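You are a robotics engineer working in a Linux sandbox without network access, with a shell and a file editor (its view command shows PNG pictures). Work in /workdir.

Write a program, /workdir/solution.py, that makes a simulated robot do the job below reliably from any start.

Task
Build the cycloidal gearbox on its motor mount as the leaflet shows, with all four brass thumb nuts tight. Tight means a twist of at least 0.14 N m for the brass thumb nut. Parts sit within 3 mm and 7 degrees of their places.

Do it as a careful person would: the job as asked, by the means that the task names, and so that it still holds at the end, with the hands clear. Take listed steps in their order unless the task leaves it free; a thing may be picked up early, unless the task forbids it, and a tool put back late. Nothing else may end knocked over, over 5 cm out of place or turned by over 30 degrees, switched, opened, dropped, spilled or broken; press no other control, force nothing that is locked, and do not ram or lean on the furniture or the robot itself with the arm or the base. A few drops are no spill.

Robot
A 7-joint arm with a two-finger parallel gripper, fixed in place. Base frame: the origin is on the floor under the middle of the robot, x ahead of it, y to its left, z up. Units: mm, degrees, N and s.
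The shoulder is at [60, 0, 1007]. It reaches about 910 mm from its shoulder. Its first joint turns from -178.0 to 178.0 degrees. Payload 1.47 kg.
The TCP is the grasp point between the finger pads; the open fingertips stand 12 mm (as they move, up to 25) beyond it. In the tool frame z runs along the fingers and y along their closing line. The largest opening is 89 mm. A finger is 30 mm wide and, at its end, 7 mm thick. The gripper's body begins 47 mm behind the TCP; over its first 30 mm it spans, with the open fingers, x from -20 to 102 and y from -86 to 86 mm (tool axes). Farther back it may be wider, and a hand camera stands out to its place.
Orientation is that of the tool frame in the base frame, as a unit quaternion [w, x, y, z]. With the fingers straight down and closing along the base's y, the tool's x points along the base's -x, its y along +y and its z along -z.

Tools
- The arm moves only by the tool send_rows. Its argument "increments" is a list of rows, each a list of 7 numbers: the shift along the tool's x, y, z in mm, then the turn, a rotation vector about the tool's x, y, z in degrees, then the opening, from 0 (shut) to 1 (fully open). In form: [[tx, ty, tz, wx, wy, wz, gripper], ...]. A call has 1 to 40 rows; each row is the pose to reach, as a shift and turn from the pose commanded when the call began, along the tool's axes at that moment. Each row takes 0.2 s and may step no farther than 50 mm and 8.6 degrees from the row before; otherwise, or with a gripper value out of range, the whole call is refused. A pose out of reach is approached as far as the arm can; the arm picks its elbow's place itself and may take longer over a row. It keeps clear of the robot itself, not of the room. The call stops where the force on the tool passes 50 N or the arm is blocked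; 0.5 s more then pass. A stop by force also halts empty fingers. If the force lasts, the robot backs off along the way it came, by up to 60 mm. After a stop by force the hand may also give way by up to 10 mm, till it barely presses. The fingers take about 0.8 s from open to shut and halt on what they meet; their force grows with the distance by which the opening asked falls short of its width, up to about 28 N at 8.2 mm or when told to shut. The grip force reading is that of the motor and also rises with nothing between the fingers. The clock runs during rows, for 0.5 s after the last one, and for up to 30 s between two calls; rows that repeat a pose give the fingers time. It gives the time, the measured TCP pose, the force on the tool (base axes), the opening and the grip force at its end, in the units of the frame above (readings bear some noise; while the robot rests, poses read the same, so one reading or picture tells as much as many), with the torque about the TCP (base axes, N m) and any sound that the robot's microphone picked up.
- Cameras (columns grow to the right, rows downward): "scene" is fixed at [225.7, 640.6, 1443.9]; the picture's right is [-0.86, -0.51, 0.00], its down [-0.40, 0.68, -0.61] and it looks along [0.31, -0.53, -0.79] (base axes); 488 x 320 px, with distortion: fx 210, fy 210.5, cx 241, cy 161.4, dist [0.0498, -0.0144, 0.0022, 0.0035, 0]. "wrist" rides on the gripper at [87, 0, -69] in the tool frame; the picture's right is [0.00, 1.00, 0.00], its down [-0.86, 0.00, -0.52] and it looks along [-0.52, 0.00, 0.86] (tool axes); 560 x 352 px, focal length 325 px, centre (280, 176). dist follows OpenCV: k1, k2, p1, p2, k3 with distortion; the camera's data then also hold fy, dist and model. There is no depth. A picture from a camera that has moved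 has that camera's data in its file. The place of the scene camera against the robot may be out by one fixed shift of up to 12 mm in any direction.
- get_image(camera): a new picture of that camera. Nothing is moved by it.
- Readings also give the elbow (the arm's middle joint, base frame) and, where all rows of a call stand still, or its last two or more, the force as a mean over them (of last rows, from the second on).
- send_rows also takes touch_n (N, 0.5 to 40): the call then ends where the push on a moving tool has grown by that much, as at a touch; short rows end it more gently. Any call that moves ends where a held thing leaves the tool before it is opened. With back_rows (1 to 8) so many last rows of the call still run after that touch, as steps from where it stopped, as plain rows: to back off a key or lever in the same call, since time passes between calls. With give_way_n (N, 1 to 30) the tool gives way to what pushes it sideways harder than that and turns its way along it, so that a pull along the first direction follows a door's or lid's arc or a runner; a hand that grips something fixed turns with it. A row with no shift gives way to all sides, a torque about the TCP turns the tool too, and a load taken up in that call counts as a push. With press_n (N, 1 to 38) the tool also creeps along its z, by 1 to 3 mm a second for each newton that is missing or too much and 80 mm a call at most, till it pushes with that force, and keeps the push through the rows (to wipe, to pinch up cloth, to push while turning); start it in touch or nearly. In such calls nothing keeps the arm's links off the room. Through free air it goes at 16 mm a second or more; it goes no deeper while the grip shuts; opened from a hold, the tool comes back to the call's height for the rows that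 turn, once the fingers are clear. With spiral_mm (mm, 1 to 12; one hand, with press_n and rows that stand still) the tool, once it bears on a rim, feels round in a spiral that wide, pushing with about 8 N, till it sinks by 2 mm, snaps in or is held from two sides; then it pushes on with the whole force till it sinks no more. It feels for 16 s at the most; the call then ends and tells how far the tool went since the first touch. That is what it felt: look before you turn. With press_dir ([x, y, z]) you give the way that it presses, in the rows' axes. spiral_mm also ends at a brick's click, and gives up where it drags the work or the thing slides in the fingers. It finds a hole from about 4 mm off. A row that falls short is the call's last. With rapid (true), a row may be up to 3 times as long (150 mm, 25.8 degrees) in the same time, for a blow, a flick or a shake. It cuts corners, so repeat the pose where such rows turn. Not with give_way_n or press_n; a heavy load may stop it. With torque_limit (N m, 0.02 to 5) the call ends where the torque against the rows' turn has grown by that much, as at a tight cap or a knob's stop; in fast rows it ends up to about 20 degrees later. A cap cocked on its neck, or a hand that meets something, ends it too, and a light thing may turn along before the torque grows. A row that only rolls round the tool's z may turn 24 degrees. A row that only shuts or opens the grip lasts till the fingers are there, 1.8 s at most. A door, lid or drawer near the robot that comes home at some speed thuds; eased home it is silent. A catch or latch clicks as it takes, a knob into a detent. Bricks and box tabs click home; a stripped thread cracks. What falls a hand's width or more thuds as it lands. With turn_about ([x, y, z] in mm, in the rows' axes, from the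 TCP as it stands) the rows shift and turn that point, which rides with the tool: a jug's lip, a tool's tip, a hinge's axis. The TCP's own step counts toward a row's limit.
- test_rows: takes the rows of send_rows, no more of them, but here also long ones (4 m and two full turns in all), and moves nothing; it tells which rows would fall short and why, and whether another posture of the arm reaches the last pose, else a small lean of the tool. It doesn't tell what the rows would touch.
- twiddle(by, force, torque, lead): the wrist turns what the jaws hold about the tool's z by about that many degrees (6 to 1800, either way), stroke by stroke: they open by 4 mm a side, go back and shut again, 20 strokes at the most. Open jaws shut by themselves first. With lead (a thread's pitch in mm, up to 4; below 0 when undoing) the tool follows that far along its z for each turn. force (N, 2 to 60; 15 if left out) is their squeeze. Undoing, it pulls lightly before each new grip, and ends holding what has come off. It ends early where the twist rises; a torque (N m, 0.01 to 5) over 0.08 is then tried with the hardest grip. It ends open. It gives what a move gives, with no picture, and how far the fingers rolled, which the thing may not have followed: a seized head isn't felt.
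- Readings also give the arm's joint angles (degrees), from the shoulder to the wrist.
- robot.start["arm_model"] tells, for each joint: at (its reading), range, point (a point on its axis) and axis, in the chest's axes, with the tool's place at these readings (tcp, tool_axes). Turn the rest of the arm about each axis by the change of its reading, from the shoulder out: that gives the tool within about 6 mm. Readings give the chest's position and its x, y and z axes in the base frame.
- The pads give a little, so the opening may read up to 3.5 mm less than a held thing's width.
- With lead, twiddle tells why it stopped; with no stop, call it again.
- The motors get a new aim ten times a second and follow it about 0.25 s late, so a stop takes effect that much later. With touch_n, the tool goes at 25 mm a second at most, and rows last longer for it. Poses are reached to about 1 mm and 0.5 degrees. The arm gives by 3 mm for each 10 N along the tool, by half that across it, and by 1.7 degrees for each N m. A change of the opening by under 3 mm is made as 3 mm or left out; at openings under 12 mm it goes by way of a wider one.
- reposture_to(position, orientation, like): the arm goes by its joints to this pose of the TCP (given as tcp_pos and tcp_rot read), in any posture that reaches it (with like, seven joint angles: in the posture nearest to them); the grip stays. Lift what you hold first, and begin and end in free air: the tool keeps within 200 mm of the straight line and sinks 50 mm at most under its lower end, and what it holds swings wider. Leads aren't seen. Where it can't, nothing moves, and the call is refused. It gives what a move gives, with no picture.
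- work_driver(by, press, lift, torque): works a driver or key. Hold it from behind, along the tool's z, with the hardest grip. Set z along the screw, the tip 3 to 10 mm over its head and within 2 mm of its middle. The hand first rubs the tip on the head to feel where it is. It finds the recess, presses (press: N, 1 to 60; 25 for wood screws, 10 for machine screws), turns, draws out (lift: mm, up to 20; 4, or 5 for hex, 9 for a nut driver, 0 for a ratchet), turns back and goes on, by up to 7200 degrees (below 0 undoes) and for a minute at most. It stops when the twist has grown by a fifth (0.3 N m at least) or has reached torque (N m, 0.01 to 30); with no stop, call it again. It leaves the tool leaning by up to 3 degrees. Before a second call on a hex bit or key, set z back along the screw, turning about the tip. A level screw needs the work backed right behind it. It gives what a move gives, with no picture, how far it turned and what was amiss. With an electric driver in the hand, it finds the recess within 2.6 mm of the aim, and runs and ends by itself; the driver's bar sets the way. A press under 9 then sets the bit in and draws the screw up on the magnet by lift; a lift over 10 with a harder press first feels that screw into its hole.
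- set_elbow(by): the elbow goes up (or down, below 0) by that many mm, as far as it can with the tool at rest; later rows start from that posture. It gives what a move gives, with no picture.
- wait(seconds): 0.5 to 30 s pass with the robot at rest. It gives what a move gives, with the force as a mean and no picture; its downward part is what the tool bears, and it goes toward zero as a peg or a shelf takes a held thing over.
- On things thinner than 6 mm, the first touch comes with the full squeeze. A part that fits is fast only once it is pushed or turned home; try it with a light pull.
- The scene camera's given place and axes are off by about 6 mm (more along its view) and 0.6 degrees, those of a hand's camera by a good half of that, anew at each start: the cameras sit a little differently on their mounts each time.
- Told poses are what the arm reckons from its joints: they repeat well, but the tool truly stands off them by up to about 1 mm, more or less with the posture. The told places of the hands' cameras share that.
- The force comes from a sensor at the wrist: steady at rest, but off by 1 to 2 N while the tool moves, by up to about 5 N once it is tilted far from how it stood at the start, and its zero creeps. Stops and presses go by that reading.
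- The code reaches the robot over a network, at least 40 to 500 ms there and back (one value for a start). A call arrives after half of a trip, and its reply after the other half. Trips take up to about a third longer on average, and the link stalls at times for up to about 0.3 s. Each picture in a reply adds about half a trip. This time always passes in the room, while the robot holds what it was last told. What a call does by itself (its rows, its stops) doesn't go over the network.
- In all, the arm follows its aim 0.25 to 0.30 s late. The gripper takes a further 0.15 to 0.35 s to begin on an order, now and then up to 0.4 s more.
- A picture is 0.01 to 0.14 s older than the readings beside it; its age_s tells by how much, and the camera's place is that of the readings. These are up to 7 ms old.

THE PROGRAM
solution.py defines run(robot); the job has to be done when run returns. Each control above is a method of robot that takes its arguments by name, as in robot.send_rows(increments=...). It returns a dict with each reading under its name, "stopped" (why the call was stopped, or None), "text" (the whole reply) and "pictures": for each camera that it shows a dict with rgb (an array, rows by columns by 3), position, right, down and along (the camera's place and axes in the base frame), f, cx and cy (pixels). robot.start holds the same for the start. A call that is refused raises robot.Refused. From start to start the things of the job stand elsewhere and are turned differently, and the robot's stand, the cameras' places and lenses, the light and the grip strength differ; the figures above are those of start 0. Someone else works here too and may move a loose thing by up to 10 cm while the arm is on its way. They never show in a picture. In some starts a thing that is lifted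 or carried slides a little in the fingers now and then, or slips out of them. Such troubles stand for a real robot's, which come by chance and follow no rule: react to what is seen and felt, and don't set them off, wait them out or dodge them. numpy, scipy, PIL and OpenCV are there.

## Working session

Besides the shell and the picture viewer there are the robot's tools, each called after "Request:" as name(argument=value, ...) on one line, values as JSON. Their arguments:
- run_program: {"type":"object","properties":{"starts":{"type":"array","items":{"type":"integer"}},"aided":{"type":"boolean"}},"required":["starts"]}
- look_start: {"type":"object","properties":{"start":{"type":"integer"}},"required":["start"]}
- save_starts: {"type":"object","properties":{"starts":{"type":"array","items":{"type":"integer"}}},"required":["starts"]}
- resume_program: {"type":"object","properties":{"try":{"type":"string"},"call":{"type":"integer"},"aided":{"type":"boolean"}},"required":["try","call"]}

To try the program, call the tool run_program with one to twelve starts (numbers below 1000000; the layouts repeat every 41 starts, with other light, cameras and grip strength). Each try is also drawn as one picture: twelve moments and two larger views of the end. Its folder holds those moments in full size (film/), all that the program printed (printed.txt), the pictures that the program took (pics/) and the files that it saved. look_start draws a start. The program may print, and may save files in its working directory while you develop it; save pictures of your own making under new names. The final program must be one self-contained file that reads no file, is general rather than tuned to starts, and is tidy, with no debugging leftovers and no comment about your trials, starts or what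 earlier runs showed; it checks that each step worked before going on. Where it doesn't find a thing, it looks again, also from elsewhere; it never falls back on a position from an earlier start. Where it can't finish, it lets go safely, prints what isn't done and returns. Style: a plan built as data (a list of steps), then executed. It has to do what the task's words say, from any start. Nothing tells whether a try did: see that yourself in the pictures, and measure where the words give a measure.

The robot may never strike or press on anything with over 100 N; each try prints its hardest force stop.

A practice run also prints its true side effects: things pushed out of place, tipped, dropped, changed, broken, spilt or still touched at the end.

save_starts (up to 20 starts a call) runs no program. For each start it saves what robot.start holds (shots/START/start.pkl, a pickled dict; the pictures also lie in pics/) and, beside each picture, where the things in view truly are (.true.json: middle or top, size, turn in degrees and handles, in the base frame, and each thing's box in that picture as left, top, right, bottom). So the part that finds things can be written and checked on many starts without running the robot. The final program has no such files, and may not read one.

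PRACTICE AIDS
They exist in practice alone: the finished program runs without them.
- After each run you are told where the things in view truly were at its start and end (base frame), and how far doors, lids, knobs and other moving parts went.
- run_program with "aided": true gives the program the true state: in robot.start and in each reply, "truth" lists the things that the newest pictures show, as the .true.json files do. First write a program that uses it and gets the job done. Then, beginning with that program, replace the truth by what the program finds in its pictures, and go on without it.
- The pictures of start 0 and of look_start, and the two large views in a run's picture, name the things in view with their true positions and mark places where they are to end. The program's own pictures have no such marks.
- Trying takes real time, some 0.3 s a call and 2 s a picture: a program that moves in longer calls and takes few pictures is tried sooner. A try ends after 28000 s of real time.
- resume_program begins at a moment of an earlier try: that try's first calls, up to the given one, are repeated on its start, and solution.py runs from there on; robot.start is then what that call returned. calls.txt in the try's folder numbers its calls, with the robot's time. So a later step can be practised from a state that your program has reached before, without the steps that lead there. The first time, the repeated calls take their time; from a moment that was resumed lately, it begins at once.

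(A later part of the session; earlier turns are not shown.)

```bash
cd /workdir && cat src/40_bench.py src/45_grasps.py
```

```text
# ---------------------------------------------------------------- the bench

LOOSE = {RACK: 1, COVER: 1, ORANGE_DISC: 1, TEAL_DISC: 1, FLANGE: 1, BUSH: 2, NUT: 4,
         RED_CAM: 1, BLUE_CAM: 1, PIN: 8}
MAP_STEP = 4.0
SHELF_HALF = 25.0        # a small part may come to rest on a thing of this half width
CLEAR_SIGHT = 0.68       # score of a sighting that leaves no doubt
STRAY_CREDIT = 0.17      # a silhouette scores so much less than an outline


@dataclass(eq=False)
class Thing:
    kind: Kind
    pose: np.ndarray
    score: float = 1.0
    square: bool = True      # whether it is known to stand level
    lean: float = 0.0

    def points(self, own):
        return placed(leaning(own, self.lean), self.pose)

    @property
    def middle(self):
        return self.points(self.kind.height / 2 * UP)

    def blocks(self):
        """The room that it takes, as (pose, half sizes, height)."""
        kind = self.kind
        if self.lean:
            hull = leaning(kind.hull, self.lean)
            length, width, height = np.ptp(hull, axis=0)
            foot = placed(hull.min(0) + [length / 2, width / 2, 0], self.pose)
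            return [(np.r_[foot, self.pose[3]], (length / 2, width / 2, 0), height)]
        if kind.ledge:
            return [(self.pose, kind.half, kind.ledge), (self.pose, (kind.width / 2,) * 3, kind.height)]
        return [(self.pose, kind.half, kind.height)]


@lru_cache(maxsize=None)
def hand_points(opening):
    """Points on the hull of the fingers, the gripper and its camera, in the tool frame."""
    points = []
    for back in (0, *range(8, 70, 6)):
        thickness = np.interp(back, [0, 8, 27, 56], [8, 13, 13, 42])
        points += [[x, way * (opening / 2 + y), tip_reach(opening) - back]
                   for x in np.linspace(-1, 1, 5) * (15 if back < 45 else 20)
                   for y in (1, thickness / 2, thickness) for way in (-1, 1)]
    points += [[x, y, z] for x, z in ((-20, -67), (-20, -57), (-20, -47), (-7, -47), (7, -47), (20, -47))
               for y in np.linspace(-1, 1, 17) * (opening / 2 + 42)]
    points += [[x, y, -47] for x in np.linspace(32, 102, 8) for y in np.linspace(-35, 35, 8)]
    points += [polar(1, angle, z) * [40, 55, 1] for angle in range(0, 360, 10)
               for z in (-77, -87, -97, -107, -120, -140, -240)]
    return np.array(points)


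def distance_outside(points, pose, half):
    """How far points lie outside a rounded rectangle, as seen from above."""
    over = np.abs((points - pose[:3]) @ spin(pose[3]))[..., :2] - (np.array(half[:2]) - half[2])
    return np.linalg.norm(np.maximum(over, 0), axis=-1) + np.minimum(over.max(-1), 0) - half[2]


class Bench:
    """What is known of the bench: the mat, the leaflet, the mount and the loose things."""

    def __init__(self, mount):
        self.mount = mount
        self.leaflet = None
        self.things, self.built = [], []
        self.racked = list(RACK_HOLES)
        self.fallen = set()      # the kinds of which one has slipped out of the fingers
        self.tried = []          # places and tool yaws at which the present step has had no luck
        self.grid = level_grid(mount, 600, MAP_STEP, BENCH_Z)
        self.mat = np.zeros(self.grid.shape[:2], bool)
        self.seen = np.zeros(self.grid.shape[:2], bool)

    def all(self, kind):
        return [thing for thing in self.things if thing.kind is kind]

    def left(self, kind):
        """How many things of a kind lie loose."""
        return LOOSE[kind] - sum(thing.kind is kind for thing in self.built) - len(self.racked) * (kind is PIN)

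    def lacks(self, kind):
        return sum(thing.score > CLEAR_SIGHT for thing in self.all(kind)) < self.left(kind)

    def tries(self, thing):
        return [yaw for place, yaw in self.tried if apart(place, thing.middle) < 15]

    def take_in(self, view, kinds):
        """Adds what a view shows of the mat and of things that stand on it."""
        green, shown = greenness(cv2.blur(view.sample(view.rgb, self.grid), (2, 2))), view.shows(self.grid)
        if (green[shown] > 0.12).any():
            self.mat |= shown & (green > np.median(green[shown & (green > 0.12)]) - 0.1)
        self.seen |= shown
        middle = view.place + view.axes[:, 2] * (self.mount[2] - view.place[2]) / view.axes[2, 2]
        span = 0.85 * np.linalg.norm(middle - view.place)
        for kind in kinds:
            step = 1.0 if kind.half[1] < 15 else 1.5 if kind.half[0] < 40 else 2.0
            for score, pose in spot(view, kind, middle, span, step, 0.5) if kind is not PIN else ():
                if self.past_plate(pose[:3] + kind.height * UP, view.place) > 0:
                    self.add(Thing(kind, pose, score, square=kind not in self.fallen))

    def past_plate(self, start, end):
        """By how much a line passes the mount's plate."""
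        line = np.linspace(start, end, 100)
        at_plate = np.abs(line[:, 2] - self.mount[2] - PLATE + 4) < 4
        return distance_outside(line[at_plate], self.mount, MOUNT.half).min(initial=np.inf)

    def covers(self, points):
        """Whether the mount's plate is over any of these points."""
        low = points[..., 2] < self.mount[2] + PLATE / 2
        return bool(np.any(low & (distance_outside(points, self.mount, MOUNT.half) < 4)))

    def strays(self, views, kind, near, span):
        """What may be parts of a kind round a place, however and on whatever they lie; the likeliest first."""
        sights = [(view, likeness(view, kind)) for view in views]
        points, found = glimpses(sights, kind, near, span), []
        points = points[self.air(points) > max(2.5, min(kind.width, kind.height) / 4)]
        while len(points) and len(found) < (8 if kind is PIN else 4):
            point = points[0]
            clear = [(view, image) for view, image in sights
                     if view.shows(points[:1])[0] and self.past_plate(point, view.place) > 0]
            score, pose, lean = lying(clear if len(clear) > 1 else sights, kind, point, self.floor)
            found.append(Thing(kind, pose, score + STRAY_CREDIT, False, lean))
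            for taken in (point, found[-1].middle):
                points = points[np.linalg.norm(points - taken, axis=1) > kind.size]
        return [thing for thing in sorted(found, key=lambda thing: -thing.score)
                if thing.score > 0.57 and self.air(thing.middle[None])[0] > -3.5
                and self.air(thing.points(np.vstack(kind.body[:2]))).min() > -4.5]

    def add(self, new):
        """Keeps the clearest sightings, as many as the kit has. Only a fallen part may overlap another kind."""
        if not self.may_rest(new):
            return
        if any(other.score > new.score and self.explains(other, new) for other in self.things):
            new.score = min(new.score, CLEAR_SIGHT)
        new.score -= 0.04 * len(self.tries(new))
        kept = []
        for thing in sorted(self.things + [new], key=lambda thing: -thing.score):
            alike = [other for other in kept if other.kind is thing.kind]
            rivals = alike if thing.kind in self.fallen else kept
            if len(alike) < self.left(thing.kind) and not any(self.explains(other, thing) for other in rivals):
                kept.append(thing)
        self.things = kept

    def remove(self, *things):
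        self.things = [thing for thing in self.things if thing not in things]

    def build_in(self, kind, pose):
        self.built.append(Thing(kind, pose))
        self.things = [thing for thing in self.things if thing.kind is not kind or self.may_rest(thing)]

    @staticmethod
    def explains(thing, other):
        """Whether the other sighting may be a piece of this thing."""
        (pose, half, _), (other_pose, other_half, _) = thing.blocks()[0], other.blocks()[0]
        level = abs(pose[2] - other_pose[2]) < 5 or half[1] < SHELF_HALF or thing.kind is other.kind
        gap = distance_outside(other_pose[:3], pose, half) - min(other_half[:2])
        return level and gap < -4 and other_half[1] < 2 * half[1]

    def floor(self, points):
        """The height at which a part would come to rest if it fell from each of these points."""
        return np.max([np.where((distance_outside(points, pose, half) < 0) & (points[:, 2] > pose[2] + height - 3),
                                pose[2] + height, self.mount[2])
                       for pose, half, height in self.blocks() if min(half[:2]) >= SHELF_HALF], 0)

    def may_rest(self, thing):
        """Whether a sighting is on the mat or on top of something, and is not of a fitted part."""
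        pose, half, _ = thing.blocks()[0]
        if any(other.kind is thing.kind and np.linalg.norm(other.middle - thing.middle) < 7 for other in self.built):
            return False
        outside = distance_outside(self.grid, pose, half)
        round_it = (outside > 3) & (outside < 20)
        return self.air(pose[None, :3])[0] < 8 or (round_it.any() and self.mat[round_it].mean() > 0.35)

    def find_leaflet(self):
        """Finds the leaflet's foot as a notch of its width in the mat."""
        evidence = np.where(self.mat, 1, np.where(self.seen, -1, 0)).astype(np.float32)
        offsets = level_grid((0, 0), LEAFLET_HALF + 50, MAP_STEP, 0)
        best = 0.55
        for yaw in np.arange(0, 360, 2.0):
            x, y, _ = np.moveaxis(offsets @ spin(yaw), -1, 0)
            out, behind = np.abs(x) - LEAFLET_HALF, (y > 0) & (y < 28)
            areas = [(1, (out < 0) & (y < 0) & (y > -16)), (-1, (out < 0) & behind),
                     (1, (out > 0) & (out < 24) & behind), (-1, (out < 0) & (out > -24) & behind)]
            kernel = sum(sign * area / area.sum() for sign, area in areas) / 4
            score = cv2.filter2D(evidence, -1, kernel.astype(np.float32), borderType=cv2.BORDER_CONSTANT)
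            if score.max() > best:
                best, self.leaflet = score.max(), np.r_[self.grid.reshape(-1, 3)[score.argmax()], yaw]

    def blocks(self, without=None):
        """Everything in the way, as (pose, half sizes, height)."""
        blocks = [(self.mount, (68, 52, 0), 5), (self.mount, (22, 22, 0), PLATE), (self.mount, (4, 4, 4), SHAFT_TOP),
                  (self.mount + [0, 0, PLATE - 10, 0], MOUNT.half, 10)]
        for angle in (45, 135, 225, 315):
            post = np.r_[placed(polar(STUD_CIRCLE, angle), self.mount), 0]
            blocks += [(post, (6, 6, 6), POST_TOP), (post, (3, 3, 3), STUD_TOP)]
        for rack in self.all(RACK):
            blocks += [(np.r_[placed(hole, rack.pose), 0], PIN.half, PIN.height) for hole in self.racked]
        return blocks + [block for thing in self.things + self.built if thing is not without for block in thing.blocks()]

    def air(self, points, without=None):
        """How far each point is from anything known."""
        return np.min([np.maximum(distance_outside(points, pose, half), np.abs(points[:, 2] - pose[2] - height / 2) - height / 2)
                       for pose, half, height in self.blocks(without)], 0)

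    def clearance(self, points, without=None):
        """The least air round points that come down from above."""
        least = min(np.maximum(distance_outside(points, pose, half), points[:, 2] - pose[2] - height).min()
                    for pose, half, height in self.blocks(without))
        if self.leaflet is not None:
            x, y, z = ((points - self.leaflet[:3]) @ spin(self.leaflet[3])).T
            off_face = (z * LEAFLET_DEPTH - y * LEAFLET_HEIGHT) / np.hypot(LEAFLET_DEPTH, LEAFLET_HEIGHT)
            outside = np.maximum.reduce([off_face, np.abs(x) - LEAFLET_HALF, z - LEAFLET_HEIGHT])
            least = min(least, outside.min() - 8)
        return float(least)

    def room(self, point, yaw, tilt, opening, without=None, sidestep=0):
        """How much air the hand has round it on its way to a pose: down, and then by a sidestep against its yaw."""
        points = hand_points(round(opening)) @ attitude(yaw, tilt).T + point
        level = [self.air(points + polar(way * np.sign(sidestep), yaw), without).min()
                 for way in range(0, abs(sidestep), 15)]
        return min([self.clearance(points + polar(sidestep, yaw), without), *level])

    def free_spot(self, near, without):
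        """A roomy place on the mat within easy reach."""
        air = cv2.distanceTransform(binary_fill_holes(self.mat).astype(np.uint8), cv2.DIST_L2, 5) * MAP_STEP
        for pose, half, height in self.blocks(without):
            air = np.minimum(air, distance_outside(self.grid, pose, half) - (35 if height > 55 else 0))
        reach = np.linalg.norm(self.grid[..., :2] - SHOULDER[:2], axis=-1)
        merit = np.minimum(air, 75) - np.maximum(np.abs(reach - 495) - 70, 0) - np.abs(reach - 495) / 50
        merit -= np.linalg.norm(self.grid[..., :2] - near[:2], axis=-1) / 20
        return self.grid.reshape(-1, 3)[merit.argmax()]


# ---------------------------------------------------------------- grasps

APPROACH = 60.0          # the last of the way down is felt for
SIDESTEP = 60            # the level way by which the fingers get under the mount's plate
FINGER_HALF = 15.0
TILTS = -70.0, 28.0      # so far the hand can lean either way just over the mat


@dataclass(eq=False)
class Seat:
    kind: Kind
    at: np.ndarray        # where the part's foot ends, in the mount's frame
    entry: float          # height at which its foot first meets what guides it
    twists: tuple = (0,)  # turns at which it is offered

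    def pose(self, mount):
        return np.r_[placed(self.at, mount), mount[3]]


@dataclass
class Grasp:
    thing: Thing
    yaw: float
    tilt: float
    offset: np.ndarray    # the thing's foot in the tool frame
    twist: float          # the thing's yaw less the tool's
    width: float
    worth: float
    direct: bool = False     # whether the thing can go to its seat as it is held
    seated: float = 0.0      # its yaw there
    righting: float = 0.0    # change of tilt that stands a fallen thing up
    slack: float = 0.0       # so much wider the fingers are as they come down
    sidestep: int = 0

    def point(self, pose, yaw):
        """Where the TCP stands when the thing is at a pose."""
        return pose[:3] - attitude(yaw, self.tilt) @ self.offset

    def room(self, bench):
        return bench.room(self.point(self.thing.pose, self.yaw), self.yaw, self.tilt, self.width + self.slack,
                          self.thing, self.sidestep)

    def carried(self, point, yaw, tilt):
        """The thing as it is when the tool is at a pose."""
        return replace(self.thing, pose=np.r_[point + attitude(yaw, tilt) @ self.offset, yaw + self.twist],
                       lean=self.thing.lean - polar(tilt - self.tilt, self.twist)[0])


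def upright_grasp(thing, yaw, tilt, shift):
    """A leaning hand takes a low thing with the lower corners of its fingers; a shifted one, with their edges."""
    kind, axes = thing.kind, attitude(yaw, tilt)
    lean, tips = max(abs(axes[2, 0]), 1e-6), kind.tips + 2 * bool(shift)
    aside, ahead = np.sign(tilt) * max(0.0, FINGER_HALF - (tips - kind.ledge - 1) / lean), shift
    if kind in DISCS and thing.square and tilt:
        ahead = -max(placed(kind.outline, [0, 0, 0, thing.pose[3] - yaw]), key=lambda row: row[1])[0]
    offset = [aside, 0, tip_reach(kind.width)] + polar(ahead, yaw, -tips) @ axes
    direct = thing.square and not shift and (-15 if kind is PIN else 0) <= tilt <= 0
    return Grasp(thing, yaw, tilt, offset, thing.pose[3] - yaw, kind.width, -abs(offset[0]) / 3, direct)


def upright_grasps(thing):
    tilts = (8, 16, *range(-10, -50, -5)) if thing.square else (16, *range(-10, -80, -10))
    plumb, tilted = [(0, 0), (0, -9), (0, 9)], [(tilt, 0) for tilt in tilts]
    if thing.kind in DISCS and thing.square:
        families = [(90, 180 / 7, plumb), (0, 180 / 7, tilted)]
    else:
        families = [(0, 10 if thing.square else 22.5, plumb + [(-5, 0)] + tilted)]
    for first, period, manners in families:
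        for yaw in yaws_round(easy_yaw(thing.pose), thing.pose[3] + first, period, 162):
            yield from (upright_grasp(thing, yaw, *manner) for manner in manners)


def righting(thing, twist, tilt):
    """The change of tilt after which a fallen thing settles on its foot, or an upturned one on its side, and its worth."""
    rests = thing.kind.rests
    goals = (rests[-2], 360 - rests[-2]) if thing.lean > 150 else (0,) if 180 in rests else (0, 180)
    needed = [tilt + polar(thing.lean - goal, twist)[0] for goal in goals]
    short, final = min((abs(each - np.clip(each, *TILTS)), np.clip(each, *TILTS)) for each in needed)
    return (final - tilt, 30 - short / 5) if short < (1 if thing.kind is PIN else 31) else (0.0, 0.0)


def fallen_grasps(thing, floor):
    """Grasps across the widest piece of a fallen thing: the pads have to reach past its axis."""
    piece = thing.kind.body[0]
    width = 2 * np.hypot(*piece[0, :2])
    axis = thing.points(np.arange(piece[0, 2] + 0.5, piece[-1, 2])[:, None] * UP)
    for yaw in yaws_round(easy_yaw(thing.pose), thing.pose[3], 30 if thing.lean == 180 else 180, 162):
        twist = 0 if thing.lean == 180 else thing.pose[3] - yaw
        for tilt in (28, 20, 10, 0, -15, -30, -45, -62):
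            axes, (turn, worth) = attitude(yaw, tilt), righting(thing, twist, tilt)
            for station, aside in product(axis[3::10] if len(axis) > 12 else [axis.mean(0)], (-12, -6, 0, 6, 12)):
                edge = station + np.array([[-FINGER_HALF - aside], [FINGER_HALF - aside]]) * axes[:, 0]
                depth = min(6, (edge[:, 2].min() - floor - 1.3) / -axes[2, 2])
                tips = edge.mean(0) + depth * axes[:, 2]
                x, _, z = ((axis - tips) @ axes).T
                held = ((np.abs(x) < FINGER_HALF) & (z < 0) & (z > -30)).sum()
                offset = (thing.pose[:3] - tips) @ axes + tip_reach(width) * UP
                grasp = Grasp(thing, yaw, tilt, offset, twist, width, worth + min(held, 12) / 2, righting=turn)
                corner = attitude(yaw, tilt + turn)[2] @ [FINGER_HALF * np.sign(tilt + turn), 0, tip_reach(width)]
                fall = grasp.carried(np.zeros(3), yaw, tilt + turn).points(thing.kind.hull)[:, 2].min() - corner
                grasp.worth -= max(fall, 0) * (5 if thing.kind is PIN else 1)
                if held >= 5 and z.min() > -55:
                    yield grasp


def end_grasps(thing, floor):
    """Grasps of a lying thing by its two ends."""
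    block = Thing(replace(thing.kind, width=thing.kind.height, tips=1.3), np.r_[thing.middle[:2], floor, 0], square=False)
    for yaw, tilt in product(yaws_round(easy_yaw(thing.pose), thing.pose[3] + 90, 180, 162), range(0, -80, -10)):
        grasp = upright_grasp(block, yaw, tilt, 0)
        offset = grasp.offset + (thing.pose - block.pose)[:3] @ attitude(yaw, tilt)
        yield replace(grasp, thing=thing, offset=offset, twist=thing.pose[3] - yaw)


def yaws_round(middle, first, period, span):
    return np.arange(middle - span + (first - middle + span) % period, middle + span, period)


def seatings(bench, seat, grasp):
    """The ways in which a thing held so goes to its seat, as (merit, the thing's yaw)."""
    kind, goal = seat.kind, seat.pose(bench.mount)
    for yaw in yaws_round(easy_yaw(goal), goal[3] - (grasp.twist if kind.period else 0), kind.period or 45, 150):
        point = grasp.point(goal, yaw)
        if in_reach(point + 20 * UP, yaw, grasp.tilt, spare=0):
            room = bench.room(point, yaw, grasp.tilt, kind.width + 6, grasp.thing)
            if room > 0.5:
                yield 20 + min(room, 4) - ((yaw - easy_yaw(goal)) / 90) ** 2, yaw + grasp.twist


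def ways_to_take(bench, thing):
    """All grasps of a thing that are in reach."""
    floor, covered = bench.floor(thing.middle[None])[0], bench.covers(thing.points(thing.kind.hull))
    grasps = list(fallen_grasps(thing, floor) if thing.lean else upright_grasps(thing))
    for grasp in grasps + list(end_grasps(thing, floor) if abs(thing.lean - 90) < 20 else ()):
        point = grasp.point(thing.pose, grasp.yaw)
        sidestep = covered * max(SIDESTEP, -SIDESTEP, key=lambda way: apart(point + polar(way, grasp.yaw), bench.mount))
        stations = point, point + polar(sidestep, grasp.yaw, APPROACH)
        if grasp.width < 70 and all(in_reach(station, grasp.yaw, grasp.tilt) for station in stations):
            yield from (replace(grasp, slack=slack, sidestep=sidestep, direct=grasp.direct and not covered)
                        for slack in (14, 7))


def plan_grasp(bench, thing, seat):
    """The roomiest easy grasp; one that also serves at the seat is preferred."""
    def ease(grasp):
        tried = sum(np.exp(-((grasp.yaw - yaw) / 40) ** 2) for yaw in bench.tries(thing))
        rolled = (grasp.yaw - easy_yaw(thing.pose)) / 90
        return grasp.worth + grasp.slack / 2 - rolled ** 2 - abs(grasp.tilt) / 5 - 10 * tried

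    best = -np.inf, None
    for grasp in sorted(ways_to_take(bench, thing), key=ease, reverse=True):
        if ease(grasp) + 6 + 24 * grasp.direct <= best[0]:
            continue
        room = grasp.room(bench)
        merit = ease(grasp) + min(room, 12) / 2 - 8 * max(0, 3 - room)
        if grasp.direct and merit + 24 > best[0]:
            gain, grasp.seated = max(seatings(bench, seat, grasp), default=(0, 0))
            grasp.direct, merit = gain > 0, merit + gain
        if room > -4 and merit > best[0]:
            best = merit, grasp
    if best[1] is None:
        raise Trouble(f"the hand cannot get at the {thing.kind.name}")
    return best[1]


def drawn_in(point, yaw, tilt, spare=6.0):
    """The point, or else the nearest one toward the shoulder that is in reach."""
    points = (point + polar(way, easy_yaw(point)) for way in range(0, 300, 5))
    return next((point for point in points if in_reach(point, yaw, tilt, spare)), point)


def route(start, end, bends=2):
    """Poses [x, y, z, yaw, tilt] that lead to the end without leaving the arm's reach."""
    if not bends or all(in_reach(pose[:3], *pose[3:], spare=2) for pose in np.linspace(start, end, 12)[1:]):
        return [end]
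    middle = (start + end) / 2
    middle[:3] = drawn_in(middle[:3], *middle[3:], spare=40)
    return route(start, middle, bends - 1) + route(middle, end, bends - 1)
```

```bash
cd /workdir && cat src/50_job.py; cat dev/rec.py dev/t_slip2.py dev/ed.py
```

```text
# ---------------------------------------------------------------- the work

TRAVEL_HEIGHTS = 950.0, 1020.0, 1100.0
ATTEMPTS = 7
PUSH = 10.0
SLIDE = 4.5              # so far a part may hang lower in the fingers than it was gripped
HOME = 1.8               # a part whose top is felt this near its right height is in place
PITCH = 1.0
NUT_TORQUE, LEAST_TORQUE = 0.21, 0.17
# Views of the mount that calibrate the hand camera: roll, tilt, distance, pixel.
MOUNT_VIEWS = [(0, -28, 190, (0, 0)), (0, 0, 260, (150, -60)), (0, 0, 260, (-150, -60)), (-120, 0, 200, (0, 0)),
               (-60, 0, 180, (0, -60)), (120, 0, 200, (0, 0)), (60, 0, 230, (0, 70)), (0, 0, 200, (0, 0))]
# Places that together show the mat: to the right of the mount, and beyond it.
MAT_VIEWS = [(-200, -110, 0), (-200, 70, 0), (0, 150, 0), (230, 70, 0), (230, -110, 0), (0, -150, 0)]
# Places on the mount and under its plate, where a part that slipped out may lie.
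NOOKS = [PLATE * UP] + [polar(42, angle, 8) for angle in (0, 90, 180, 270)]


class Job:
    def __init__(self, robot):
        self.robot, self.hand = robot, Hand(robot)
        self.bench = None
        self.grasp = None        # how the thing in the hand is held
        self.presented = None    # the last seat to which a part was brought
        self.retries = 0         # how often the present step has gone amiss
        self.lost_at = {}        # for each kind, where one was last known to be

    # ------------------------------------------------------------ getting about

    def is_free(self, start, end):
        """Whether the hand, and what it holds, pass well clear of everything between two poses."""
        bench, grasp = self.bench, self.grasp
        for *point, yaw, tilt in np.linspace(start, end, 2 + int(np.abs(end - start).max() / 12)):
            if not grasp:
                room = bench.room(point, yaw, tilt, FULL_OPENING) - 30
            else:
                hull = grasp.carried(point, yaw, tilt).points(grasp.thing.kind.hull)
                room = min(bench.room(point, yaw, tilt, grasp.width, grasp.thing), bench.clearance(hull, grasp.thing),
                           hull[:, 2].min() - bench.mount[2])
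            if room < 14:
                return False
        return True

    def travel(self, point, yaw, tilt, **manner):
        """Goes through free air to a pose over a point. A part is carried low, so that it cannot fall far."""
        hand = self.hand
        for z in np.arange(hand.at[2], hand.at[2] + 280, 8) if self.grasp else TRAVEL_HEIGHTS:
            start = np.r_[drawn_in(np.r_[hand.at[:2], max(z, hand.at[2])], hand.yaw, hand.tilt), hand.yaw, hand.tilt]
            end = np.r_[drawn_in(np.r_[point[:2], max(z, point[2])], yaw, tilt), yaw, tilt]
            poses = [start] + route(start, end)
            if all(map(self.is_free, poses, poses[1:])):
                break
        for pose in poses if start[2] > hand.at[2] + 5 else poses[1:]:
            hand.move(pose[:3], *pose[3:], **(manner if pose is end else {}))
            if abs(hand.joints[2]) > (60 if self.grasp else 25):
                self.raise_elbow()

    def raise_elbow(self):
        hand = self.hand
        high = drawn_in(np.r_[hand.at[:2], max(hand.at[2], TRAVEL_HEIGHTS[0] + 30 * hand.holding)], hand.yaw, hand.tilt)
        if high[2] > hand.at[2] + 5:
            hand.move(high)
        with suppress(self.robot.Refused):
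            hand.square_up(high, hand.yaw, hand.tilt)
        hand.stand(2)

    def look_over(self, aim):
        """Takes a wide picture of the bench round a place."""
        yaw, tilt = easy_yaw(aim), easy_tilt(aim)
        self.hand.opening = FULL_OPENING
        self.travel(viewpoint(aim, 420, yaw, tilt), yaw, tilt, rest=3)
        return self.hand.look()

    def look_down(self, point, yaw, tilt):
        self.hand.opening = FULL_OPENING
        self.travel(point, yaw, tilt, rest=4)
        return self.hand.look()

    def outlooks(self, aim, thing, tilts, distances, pixel=(0, 0)):
        """Poses from which a place can be seen, as (merit, point, yaw, tilt)."""
        for distance, yaw, tilt in product(distances, easy_yaw(aim) + np.arange(-150, 151, 15), tilts):
            point = viewpoint(aim, distance, yaw, tilt, pixel)
            sight = np.linspace(aim, point + attitude(yaw, tilt) @ CAMERA_AT, 30)[1:]
            merit = min(self.bench.clearance(sight, thing), 25) + 2 * min(self.bench.room(point, yaw, tilt, FULL_OPENING), 25)
            merit += 100 * in_reach(point, yaw, tilt) - abs(yaw - easy_yaw(point)) / 20 - distance / 12
            yield merit + 8 * min(self.bench.past_plate(aim, sight[-1]), 15), point, yaw, tilt

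    def look_from(self, point, yaw, tilt):
        self.hand.opening = FULL_OPENING
        self.travel(point, yaw, tilt)
        self.hand.move(drawn_in(point, yaw, tilt), rest=4, touch_n=10)
        return self.hand.look()

    def look_round(self, aim):
        """Takes four near pictures of a place, from sides as unlike as can be."""
        def merit(outlook):
            along = [attitude(yaw, tilt) @ CAMERA_AXES[:, 2] for *_, yaw, tilt in (outlook, *chosen)]
            return outlook[0] + 150 * min((np.linalg.norm(along[0] - other) for other in along[1:]), default=0) ** 0.5

        tilts = (22, 11, 0) if self.bench.covers(aim) else np.linspace(0, easy_tilt(aim), 3)
        outlooks, chosen = list(self.outlooks(aim, None, tilts, (280, 340))), []
        reached = [outlook for outlook in outlooks if in_reach(*outlook[1:]) and self.bench.room(*outlook[1:], FULL_OPENING) > 15]
        for _ in range(4):
            chosen.append(max(reached or outlooks, key=merit))
        chosen.sort(key=lambda outlook: outlook[2], reverse=self.hand.yaw > easy_yaw(aim))
        return [self.look_from(*outlook[1:]) for outlook in chosen]

    # ------------------------------------------------------------ finding

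    def sight_mount(self):
        hand, bearing = self.hand, mat_bearing(self.robot.start["pictures"]["scene"])
        hand.opening = FULL_OPENING
        hand.rise(TRAVEL_HEIGHTS[-1])
        for swing in (0, -30, 30, -60, 60):
            aim = SHOULDER * [1, 1, 0] + polar(550, bearing + swing, BENCH_Z)
            hand.square_up(viewpoint(aim, 460, easy_yaw(aim), -25), easy_yaw(aim), -25)
            view = hand.look_at(aim, 450, easy_yaw(aim), -25)
            for _, pose in spot(view, MOUNT, aim, 330, 2.0, 0.5):
                return refine([view], MOUNT, pose, windows=(4.0, 2.0))[0]
        raise Trouble("the motor mount is not seen")

    def find_mount(self):
        """Measures the mount, and with it the hand camera, by sight and by a touch on its washer."""
        hand, mount = self.hand, self.sight_mount()
        centre = mount[:3] + PLATE * UP
        views = [hand.look_at(centre, distance, easy_yaw(centre) + roll, tilt, pixel)
                 for roll, tilt, distance, pixel in MOUNT_VIEWS]
        hand.lens, mount = calibrate(views, mount)
        mount[3] = shaft_flat(views[0], mount)
        hand.opening = 24
        touching = mount[:3] + (WASHER + tip_reach(hand.opening)) * UP
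        hand.move(touching + 45 * UP, rest=2)
        if not hand.move(touching + 5 * UP, touch_n=4) or hand.creep(-10 * UP, 2):
            raise Trouble("the mount is not felt where it is seen")
        higher = hand.at[2] - touching[2]
        hand.lens[:3] -= higher * CAMERA_AXES[2]
        self.bench = Bench(mount + [0, 0, higher, 0])
        dbg("lens", hand.lens, "mount", self.bench.mount, higher)

    def mat_places(self):
        mount = self.bench.mount
        facing = easy_yaw(mount) + 90
        return placed(MAT_VIEWS, [*mount[:3], facing + wrap(mount[3] - facing, 90)])

    def survey(self):
        for aim in self.mat_places():
            self.bench.take_in(self.look_over(aim), LOOSE)
        self.bench.find_leaflet()

    def search(self, kind, places):
        """Looks over some places, then closely, till all things of a kind are in clear sight."""
        bench = self.bench
        for aim in places:
            if bench.lacks(kind) and kind is not PIN:
                bench.take_in(self.look_over(aim), [kind])
        for aim in places:
            if bench.lacks(kind) and kind is not RACK:
                views = self.look_round(aim)
                doubtful = [thing for thing in bench.all(kind) if thing.score <= CLEAR_SIGHT]
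                bench.remove(*doubtful)
                for thing in bench.strays(views, kind, aim, 150) + doubtful:
                    bench.add(thing)
        dbg("search", [(t.kind.name[:6], t.lean, *map(int, t.middle), round(float(t.score), 2)) for t in bench.all(kind)])

    def lose(self, thing, where):
        self.bench.remove(thing)
        self.lost_at[thing.kind] = [np.r_[where[:2], self.bench.floor(where[None])], *self.lost_at.get(thing.kind, [])[-1:]]

    def measure(self, thing, seat):
        """Looks at a standing thing from above; gives the picture if it is still there."""
        bench, kind = self.bench, thing.kind
        if kind is RACK:
            view = self.look_down(thing.pose, easy_yaw(thing.pose) + 30 * (len(bench.tried) % 3), -10)
        else:
            grasp = plan_grasp(bench, thing, seat)
            view = self.look_down(grasp.point(thing.pose, grasp.yaw), grasp.yaw, min(grasp.tilt, 0))
        for score, pose in match(view, kind, thing.pose[:3], 14, 0.6 if kind.half[1] < 30 else 1.0)[:1]:
            dbg("look", score)
            if score > 0.75 or (score > 0.6 and has_colour(view, kind, pose)):
                thing.pose = refine([view], kind, pose)[0]
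                thing.square = kind is RACK or len(bench.tries(thing)) < 2
                dbg("A", "Up", thing.pose)
                return view
        return None

    def examine(self, thing):
        """Looks all round a thing that may not stand level; tells whether it is still there."""
        bench, kind = self.bench, thing.kind
        views = self.look_round(thing.middle)
        bench.remove(thing)
        score, pose = standing(views, kind, thing.middle - kind.height / 2 * UP)
        over = pose[2] - bench.floor(pose[None, :3] + 5 * UP)[0] if score else 0
        dbg("standing", score, pose, over)
        if score > 0.6 and over > -kind.height / 2:
            thing.pose, thing.lean = pose, 0
            if kind is NUT and over < -2:
                thing.pose[2], thing.lean = pose[2] - over + kind.height, 180
        else:
            strays = [stray for stray in bench.strays(views, kind, thing.middle, 25 + kind.size) if bench.may_rest(stray)]
            if not strays:
                return False
            thing.pose, thing.lean = strays[0].pose, strays[0].lean
            dbg("lying", strays[0].score, thing.middle, thing.pose[3], thing.lean)
        thing.square = not thing.lean and abs(thing.pose[2] - bench.mount[2]) < 2 and len(bench.tries(thing)) < 2
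        if thing.square:
            thing.pose[2] = bench.mount[2]
        bench.things.append(thing)
        return True

    def locate(self, kind, seat):
        """A loose thing of that kind that has just been measured, and the picture of it."""
        bench = self.bench
        for _ in range(4):
            self.search(kind, self.lost_at.get(kind, []))
            if not any(thing.score > CLEAR_SIGHT for thing in bench.all(kind)) and (kind in self.lost_at or not bench.all(kind)):
                last = self.lost_at.get(kind, [self.hand.at])[0]
                nooks = placed(NOOKS, bench.mount) if kind in bench.fallen else []
                self.search(kind, sorted([*self.mat_places(), *nooks], key=lambda place: apart(place, last)))
            if not bench.all(kind):
                break
            thing = max(bench.all(kind), key=lambda thing: thing.score + (apart(thing.middle, bench.mount) < 70))
            there = thing.square or self.examine(thing)
            view = self.measure(thing, seat) if there and thing.square else None
            if view or (there and not thing.square):
                thing.score = 1.0 - 0.12 * len(bench.tries(thing))
                return thing, view
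            bench.tried.append((thing.middle, self.hand.yaw))
            self.lose(thing, thing.middle)
        raise Trouble(f"no loose {kind.name} is found")

    def next_pin(self, seat):
        """A pin that has fallen, if it can be had, or else one from the rack."""
        bench = self.bench
        rack, view = self.locate(RACK, seat)
        bench.racked = [hole for hole in RACK_HOLES
                        if any(score > 0.5 for score, _ in match(view, PIN, placed(hole, rack.pose), 3, 0.5))]
        if not bench.racked or (bench.left(PIN) > 0 and 0 < self.retries < 4):
            return self.locate(PIN, seat)[0]
        hole = bench.racked.pop(len(bench.tried) % len(bench.racked))
        return Thing(PIN, np.r_[placed(hole, rack.pose), rack.pose[3]])

    # ------------------------------------------------------------ taking and setting down

    def held_pose(self):
        return np.r_[self.hand.at + self.hand.axes @ self.grasp.offset, self.hand.yaw + self.grasp.twist]

    def take(self, grasp):
        hand, thing, name = self.hand, grasp.thing, grasp.thing.kind.name
        point, opening = grasp.point(thing.pose, grasp.yaw), grasp.width + grasp.slack
        outside = point + polar(grasp.sidestep, grasp.yaw)
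        dbg("take", thing.pose, "roll", grasp.yaw - easy_yaw(point), "tilt", grasp.tilt, grasp.righting, grasp.direct, "room", grasp.room(self.bench), opening, grasp.offset, grasp.sidestep)
        if apart(hand.at, outside) > 20 or abs(hand.yaw - grasp.yaw) > 20 or hand.at[2] < TRAVEL_HEIGHTS[0] - 10:
            self.travel(outside, grasp.yaw, max(grasp.tilt, easy_tilt(point)))
        hand.opening = opening
        self.bench.tried.append((thing.middle, grasp.yaw))
        hand.move(outside + APPROACH * UP, grasp.yaw, grasp.tilt, rest=3)
        try:
            for station in (outside, point) if grasp.sidestep else (point,):
                arrived = hand.move(station, grasp.yaw, grasp.tilt, touch_n=4)
                if not arrived and np.linalg.norm(hand.at - station) > (2.5 if thing.square else 5):
                    raise Trouble(f"the hand met something on its way to the {name}")
            if thing.kind is PIN and thing.lean:
                hand.creep(-2 * UP, 2, step=0.7)
            self.close_on(grasp)
        finally:
            if grasp.sidestep:
                hand.move([*outside[:2], hand.at[2] + 8], touch_n=12)
        if not hand.creep(20 * UP, 15, step=5):
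            hand.grip(opening)
            raise Trouble(f"the {name} does not come up")
        self.bench.tried.pop()

    def close_on(self, grasp):
        hand, thing, self.grasp = self.hand, grasp.thing, grasp
        hand.grip(0)
        grasp.offset = np.where([1, 0, 1], (thing.pose[:3] - hand.at) @ hand.axes, grasp.offset)
        grasp.twist += grasp.yaw - hand.yaw
        width, (less, more) = hand.width, (3.5, 3.5) if thing.square else (4.5, 6)
< truncated lines 279-341 >
...) + (max(seat.entry, STUD_TOP) - seat.at[2] + 12) * UP, rest=2)
        if seat.kind in (*DISCS, COVER):
            view, held = hand.look(), self.held_pose()
            for score, pose in match(view, seat.kind, held[:3], 9, 0.8, held[3] + np.arange(-21, 22, 3))[:1]:
                turned = refine([view], seat.kind, pose, rise=3)[0][3] - held[3]
                dbg("in hand", score, refine([view], seat.kind, pose, rise=3)[0] - held)
                if score > 0.3:
                    grasp.twist, yaw = grasp.twist + turned, yaw - turned
        return yaw

    def short_of(self, seat):
        return self.held_pose()[2] - seat.pose(self.bench.mount)[2]

    def offer(self, seat, yaw):
        """Lowers the part toward its seat till it bears; gives how far it is from home."""
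        hand, home = self.hand, self.grasp.point(seat.pose(self.bench.mount), yaw)
        over = np.r_[home[:2], min(hand.at[2] + 4.5, home[2] + seat.entry - seat.at[2] + 8)]
        hand.rise(over[2])
        hand.move(over, yaw, self.grasp.tilt, rest=3)
        hand.creep((home[2] - 0.6 - hand.at[2]) * UP, 0.55 * seat.kind.push, step=0.24 * seat.kind.push)
        dbg("offer", (self.held_pose() - seat.pose(self.bench.mount))[:3])
        return self.short_of(seat)

    def work_home(self, seat, yaw):
        """Offers the part at each of its turns, then presses and feels round where it went deepest.

        Gives the tool's yaw in the middle of the part's play."""
        depths = []
        for twist in seat.twists:
            depths.append((self.offer(seat, yaw + twist), twist))
            if depths[-1][0] < SLIDE:
                break
        for _, twist in sorted(depths)[:3]:
            if abs(self.hand.yaw - yaw - twist) > 1:
                self.offer(seat, yaw + twist)
            for width in (0, 3, 4.5, 0, 3):
                force = PUSH if self.short_of(seat) < seat.entry - seat.at[2] - 5 else seat.kind.push
                if width and self.short_of(seat) > SLIDE:
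                    self.hand.press(force, 3, spiral_mm=width)
                    dbg("spiral", (self.held_pose() - seat.pose(self.bench.mount))[:3])
                elif not width and self.short_of(seat) > 1.2:
                    self.hand.press(force, 9)
                    dbg("pressed", (self.held_pose() - seat.pose(self.bench.mount))[:3])
            if self.short_of(seat) <= SLIDE:
                return yaw + twist + 4 * np.sign(twist)
        raise Trouble(f"the {seat.kind.name} stays {self.short_of(seat):.0f} mm over its seat")

    def square_cam(self):
        """Draws the seated disc sideways, so that the flat of its cam lies on that of the shaft."""
        hand, middle = self.hand, self.hand.at
        hand.move(middle - polar(3, self.bench.mount[3]), rest=2)
        dbg("nudge", (hand.at - middle) @ spin(self.bench.mount[3]), hand.force @ spin(self.bench.mount[3]))
        hand.move(middle - polar(0.3, self.bench.mount[3]), rest=1)

    def feel_top(self, seat):
        """Feels for the part in its seat with the fingertips; gives how much too high it stands."""
        hand, kind, goal = self.hand, seat.kind, seat.pose(self.bench.mount)
        yaw = hand.yaw if apart(hand.at, goal) < 10 else easy_yaw(goal)
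        top = goal[:3] + (kind.height + tip_reach(kind.probe)) * UP
        if kind in (RED_CAM, BLUE_CAM):
            top[:2] = self.bench.mount[:2]
        if apart(hand.at, goal) >= 10:
            self.travel(top, yaw, 0)
        hand.opening = kind.probe
        hand.move(top + 50 * UP, yaw, 0, rest=3)
        if hand.move(top + 5 * UP, touch_n=3) and hand.creep(-9 * UP, 2, step=1.5):
            hand.rise(top[2] + 50)
            dbg("felt nothing")
            return -np.inf
        if HOME < hand.at[2] - top[2] < SLIDE + 1 and kind is not NUT:
            hand.press(PUSH, 9)
        high = hand.at[2] - top[2]
        dbg("felt", high)
        hand.rise(top[2] + 50)
        return high

    def sits(self, seat):
        """Whether the part is felt in its place. One that stands too high is taken off again."""
        high, goal = self.feel_top(seat), seat.pose(self.bench.mount)
        self.presented = None
        if abs(high) < HOME:
            self.bench.build_in(seat.kind, goal)
        elif high > 0:
            self.take(plan_grasp(self.bench, Thing(seat.kind, goal + [0, 0, 0.7 * high, 0], square=False), seat))
            self.set_down()
        return abs(high) < HOME

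    def fit_part(self, stages, finish=None):
        """Takes a part through its stages, of which the last is its seat."""
        seat = stages[-1]
        if self.presented is seat and self.sits(seat):
            return
        self.fetch(seat)
        yaw = self.present(seat)
        for stage in stages:
            yaw = self.work_home(stage, yaw)
        if finish:
            finish(self)
        self.bench.remove(self.grasp.thing)
        self.let_go(seat.kind.width + 6)
        if not self.sits(seat):
            raise Trouble(f"the {seat.kind.name} is not felt in its place")

    def start_nut(self, seat):
        """Leaves the fingers round a nut that stands on the stud."""
        hand, on_thread = self.hand, seat.entry - seat.at[2] - 1
        high = self.feel_top(seat) if self.presented is seat else -np.inf
        if high > -HOME:
            hand.grip(NUT.width + 12)
            point = seat.pose(self.bench.mount)[:3] + (high + NUT.tips + tip_reach(NUT.width)) * UP
            if not hand.move(point, touch_n=4):
                raise Trouble("the hand met something over the stud")
            return
        self.fetch(seat)
        if self.offer(seat, self.present(seat)) > on_thread:
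            felt = hand.press(8, 3, spiral_mm=3)
            dbg("spiral", felt[18:40], (self.held_pose() - seat.pose(self.bench.mount))[:3])
            if self.short_of(seat) > on_thread and "held from two sides" not in felt:
                raise Trouble("the thumb nut does not find its stud")
        self.bench.remove(self.grasp.thing)
        self.grasp = None

    def screw_on(self, seat):
        self.start_nut(seat)
        for _ in range(7):
            stopped = self.hand.twiddle(by=1800, lead=PITCH, torque=NUT_TORQUE)
            if stopped:
                break
        self.let_go(NUT.width + 10)
        slipping = re.search(r"at about ([\d.]+) N m", stopped)
        if "torque asked" not in stopped and not (slipping and float(slipping[1]) >= LEAST_TORQUE):
            raise Trouble(f"the thumb nut did not get tight: {stopped or 'the twist did not rise'}")
        if abs(self.feel_top(seat)) > HOME:
            raise Trouble("the thumb nut is not felt down on the cover")
        self.bench.build_in(NUT, seat.pose(self.bench.mount))

    # ------------------------------------------------------------ when things go amiss

    def clear_hand(self):
        """Leaves the hand empty and in free air."""
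        hand, grasp = self.hand, self.grasp
        if hand.at[2] < TRAVEL_HEIGHTS[0] - APPROACH:
            hand.move(drawn_in(hand.at + APPROACH * UP, hand.yaw, hand.tilt), touch_n=25)
        if hand.holding:
            self.set_down()
        elif grasp:
            self.lose(grasp.thing, hand.at)
            self.bench.fallen.add(grasp.thing.kind)
            self.grasp = None

    def attempt(self, step):
        """Does a step, afresh where it goes amiss; tells whether it is done."""
        if self.bench:
            self.bench.tried.clear()
        for self.retries in range(ATTEMPTS + 1):
            try:
                if self.retries:
                    self.clear_hand()
                if self.retries < ATTEMPTS:
                    step.action(self, *step.arguments)
                    return True
            except (Trouble, self.robot.Refused) as trouble:
                print(f"{step.what}: {trouble}")
        return False


# ---------------------------------------------------------------- the plan

@dataclass(eq=False)
class Step:
    what: str
    action: object
    arguments: tuple = ()


def fitting(kind, at, entry, finish=None, which=""):
    return Step(f"fit {kind.name}{which}", Job.fit_part, ([Seat(kind, at, entry)], finish))


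def layer(cam, disc, throw, z, which):
    at = np.array([throw, 0, z])
    return [fitting(cam, at, SHAFT_TOP), fitting(BUSH, at, z + 9, which=which),
            fitting(disc, at, z + 9, Job.square_cam)]


PLAN = [
    Step("find the motor mount", Job.find_mount),
    Step("find the parts", Job.survey),
    *layer(RED_CAM, ORANGE_DISC, THROW, WASHER, " 1"),
    *layer(BLUE_CAM, TEAL_DISC, -THROW, WASHER + 9, " 2"),
    *[fitting(PIN, polar(PIN_CIRCLE, 45 * k, PLATE - 10), WASHER + 18, which=f" {k + 1}") for k in range(8)],
    Step("fit output flange", Job.fit_part,
         ([Seat(FLANGE, np.array([-THROW, 0, WASHER + 9]), WASHER + 18, (0, 8.6, -8.6, 17.1, -17.1, 25.7)),
           Seat(FLANGE, (WASHER + 1) * UP, WASHER + 9, (0, 3, -3))],)),
    fitting(COVER, POST_TOP * UP, WASHER + 1 + FLANGE.height),
    *[Step(f"screw on thumb nut {k + 1}", Job.screw_on,
           (Seat(NUT, polar(STUD_CIRCLE, angle, POST_TOP + COVER.ledge), STUD_TOP),))
      for k, angle in enumerate((45, 225, 135, 315))],
]


def run(robot):
    job = Job(robot)
    for number, step in enumerate(PLAN):
        if not job.attempt(step):
            print("Not done:", "; ".join(step.what for step in PLAN[number:]))
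            return
    print("The gearbox is built and its four thumb nuts are tight.")


# ---- dev wrapper
import pickle as _pk, time as _tm, traceback as _tb
class _Rec:
    def __init__(s, robot):
        s._r=robot; s.start=robot.start; s.Refused=robot.Refused; s.log=[('start',{},s._slim(robot.start))]; s.n=0
    def _slim(s,r):
        r=dict(r)
        if r.get('pictures'):
            r['pictures']={c:{**p,'rgb':cv2.imencode('.png',np.asarray(p['rgb']))[1]} for c,p in r['pictures'].items()}
        return r
    def __getattr__(s,name):
        def call(**kw):
            try: r=getattr(s._r,name)(**kw)
            except s.Refused as e:
                s.log.append((name,kw,{'refused':str(e)})); dbg('REFUSED',name,e); raise
            s.n+=1; s.log.append((name,kw,{**s._slim(r),'n':s.n}))
            if name!='get_image' and 'tcp_pos' in r:
                o={k:v for k,v in kw.items() if k not in('increments','position','orientation','like')}
                _LOG.append(f"   #{s.n} {name[:4]} t{r['time_s']} {r['tcp_pos']} F{r['contact_force']} Mz{r['moment'][2]} w{r['width']} j3={r['joint angles'][2]} j7={r['joint angles'][6]} {o or ''} {(r['stopped'] or '').replace('stopped in row','row').replace('the force on the tool changed by as much as was asked','TOUCH').split('; the commanded')[0][:200]}")
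            return r
        return call
_LOG=[]; _R=None
def dbg(*a):
    _LOG.append(f"@{_R.n if _R else 0} "+' '.join(str(np.round(x,2)) if isinstance(x,(np.ndarray,float,np.floating)) else str(x) for x in a))
np.set_printoptions(suppress=True,linewidth=200)
_run=run
_KINDS={k.name:k for k in list(globals().values()) if isinstance(k,Kind)}
_RESUME=globals().get('RESUME'); _DONE=[0]
def _dump(job,done):
    b=job.bench; t=lambda L:[(x.kind.name,x.pose,x.score) for x in L if not x.lean]
    _pk.dump(dict(done=done,lens=job.hand.lens,opening=job.hand.opening,bench={**{k:v for k,v in b.__dict__.items() if k not in('grid','fallen')},'things':t(b.things),'built':t(b.built)}),open(f'state_{_R.n}.pkl','wb'))
    dbg('=== state',_R.n,'done',done)
def _restore(job):
    st=_pk.load(open(f'/workdir/runs/{_RESUME[0]}/state_{_RESUME[1]}.pkl','rb')); _R.n=_RESUME[1]
    job.bench=Bench(st['bench']['mount']); job.bench.__dict__.update(st['bench']); job.hand.lens=st['lens']; job.hand.opening=st['opening']; _DONE[0]=st['done']
    for n in('things','built'): setattr(job.bench,n,[Thing(_KINDS[a],b,c) for a,b,c in st['bench'][n]])
_att=Job.attempt; _print=print
def print(*a): str(a[0]).endswith('dropped') or _print(*[str(x)[:150] if not str(x).startswith(('Trace',' ')) else x for x in a]); dbg('PRINT',*a)
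def _attempt(job,step):
    if _RESUME and job.bench is None: _restore(job)
    i=PLAN.index(step) if step in PLAN else 50
    if i<_DONE[0] or i in globals().get('SKIP',()): return True
    dbg('--- step',i,step.what); ok=_att(job,step)
    if job.bench and i in globals().get('DUMP',(1,15)): _dump(job,i+1)
    return ok
Job.attempt=_attempt
def run(robot):
    global _R
    _R=_Rec(robot); t=_tm.time(); c=_tm.process_time()
    try: _run(_R)
    except Exception: _print(_tb.format_exc()[-500:]); dbg(_tb.format_exc())
    finally:
        _pk.dump(_R.log,open('rec.pkl','wb')); open('log.txt','w').write('\n'.join(_LOG)+'\n')
        print('real s',round(_tm.time()-t),'cpu',round(_tm.process_time()-c))

_S=dict(left=0,way=None,rng=None)
_send=Hand.send; _take=Job.take; _att0=Job.attempt; _offer=Job.offer
def _a(job,step):
    _S['left']=DROPS.get(PLAN.index(step),0); _S['job']=job; return _att0(job,step)
def _t(job,grasp):
    _take(job,grasp); _S['way']=None
    if _S['rng'] is None: _S['rng']=np.random.default_rng(int(job.bench.mount[0]*100)+SEED)
    if grasp.direct and _S['left']:
        _S['left']-=1; d=apart(job.hand.at,job.bench.mount); _S['way']=_S['rng'].uniform(0,d+100); _S['r']=_S['rng'].uniform(*NEAR) if NEAR else 0
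def _o(job,*a): _S['way']=None; return _offer(job,*a)
def _s(h,rows,**o):
    if _S['way'] is not None and h.holding:
        d=[np.linalg.norm(r[:3]) for r in rows]
        if _S['r']:
            near=[x for x,r in zip(d,rows) if apart(h.at+h.axes@r[:3],_S['job'].bench.mount)<_S['r']+12]; _S['way']=near[0]-0.01 if near else 1e9
        if d[-1]>_S['way']:
            k=max(0,int(np.argmax(np.array(d)>_S['way']))-1); _S['way']=None; g=(h.width+6)/FULL_OPENING; kind=_S['job'].grasp.thing.kind
            rows=(list(rows)+[rows[-1]]*5)[:k+5]
            h.note(h.robot.send_rows(increments=[[*map(float,r),g*(i>=k)] for i,r in enumerate(rows)])); h.width=0; h.stand(8)
            r=h.robot.get_image(camera='scene'); T=[t for t in r.get('truth') or [] if kind.name.split()[0] in t['name'] and kind.name.split()[-1] in t['name']]
            dbg('DROP',kind.name,0.0,h.at,'->',' '.join(f"{[int(c) for c in t['centre']]}t{t['tilt']}" for t in sorted(T,key=lambda t:np.linalg.norm(h.at-t['centre'])) if kind is not PIN or t['tilt']>10))
            raise Trouble('dropped')
        _S['way']-=d[-1]
    return _send(h,rows,**o)
Hand.send=_s; Job.take=_t; Job.attempt=_a; Job.offer=_o
SEED=2; NEAR=None
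DROPS={i:1 for i in range(2,22)}; SKIP=(20,21)
ATTEMPTS=6
def run(robot):
    job=Job(robot)
    for step in PLAN:
        if not job.attempt(step): print('FAILED',step.what); break
    print('The end')
def sub(p,*pairs):
    p='/workdir/src/'+p; s=open(p).read()
    for a,b in zip(pairs[::2],pairs[1::2]):
        assert a in s,a
        s=s.replace(a,b)
    open(p,'w').write(s)
def cut(p,a,b,new):
    p='/workdir/src/'+p; s=open(p).read(); i=s.index(a); j=s.index(b,i) if b else len(s)
    open(p,'w').write(s[:i]+new+s[j:])
```

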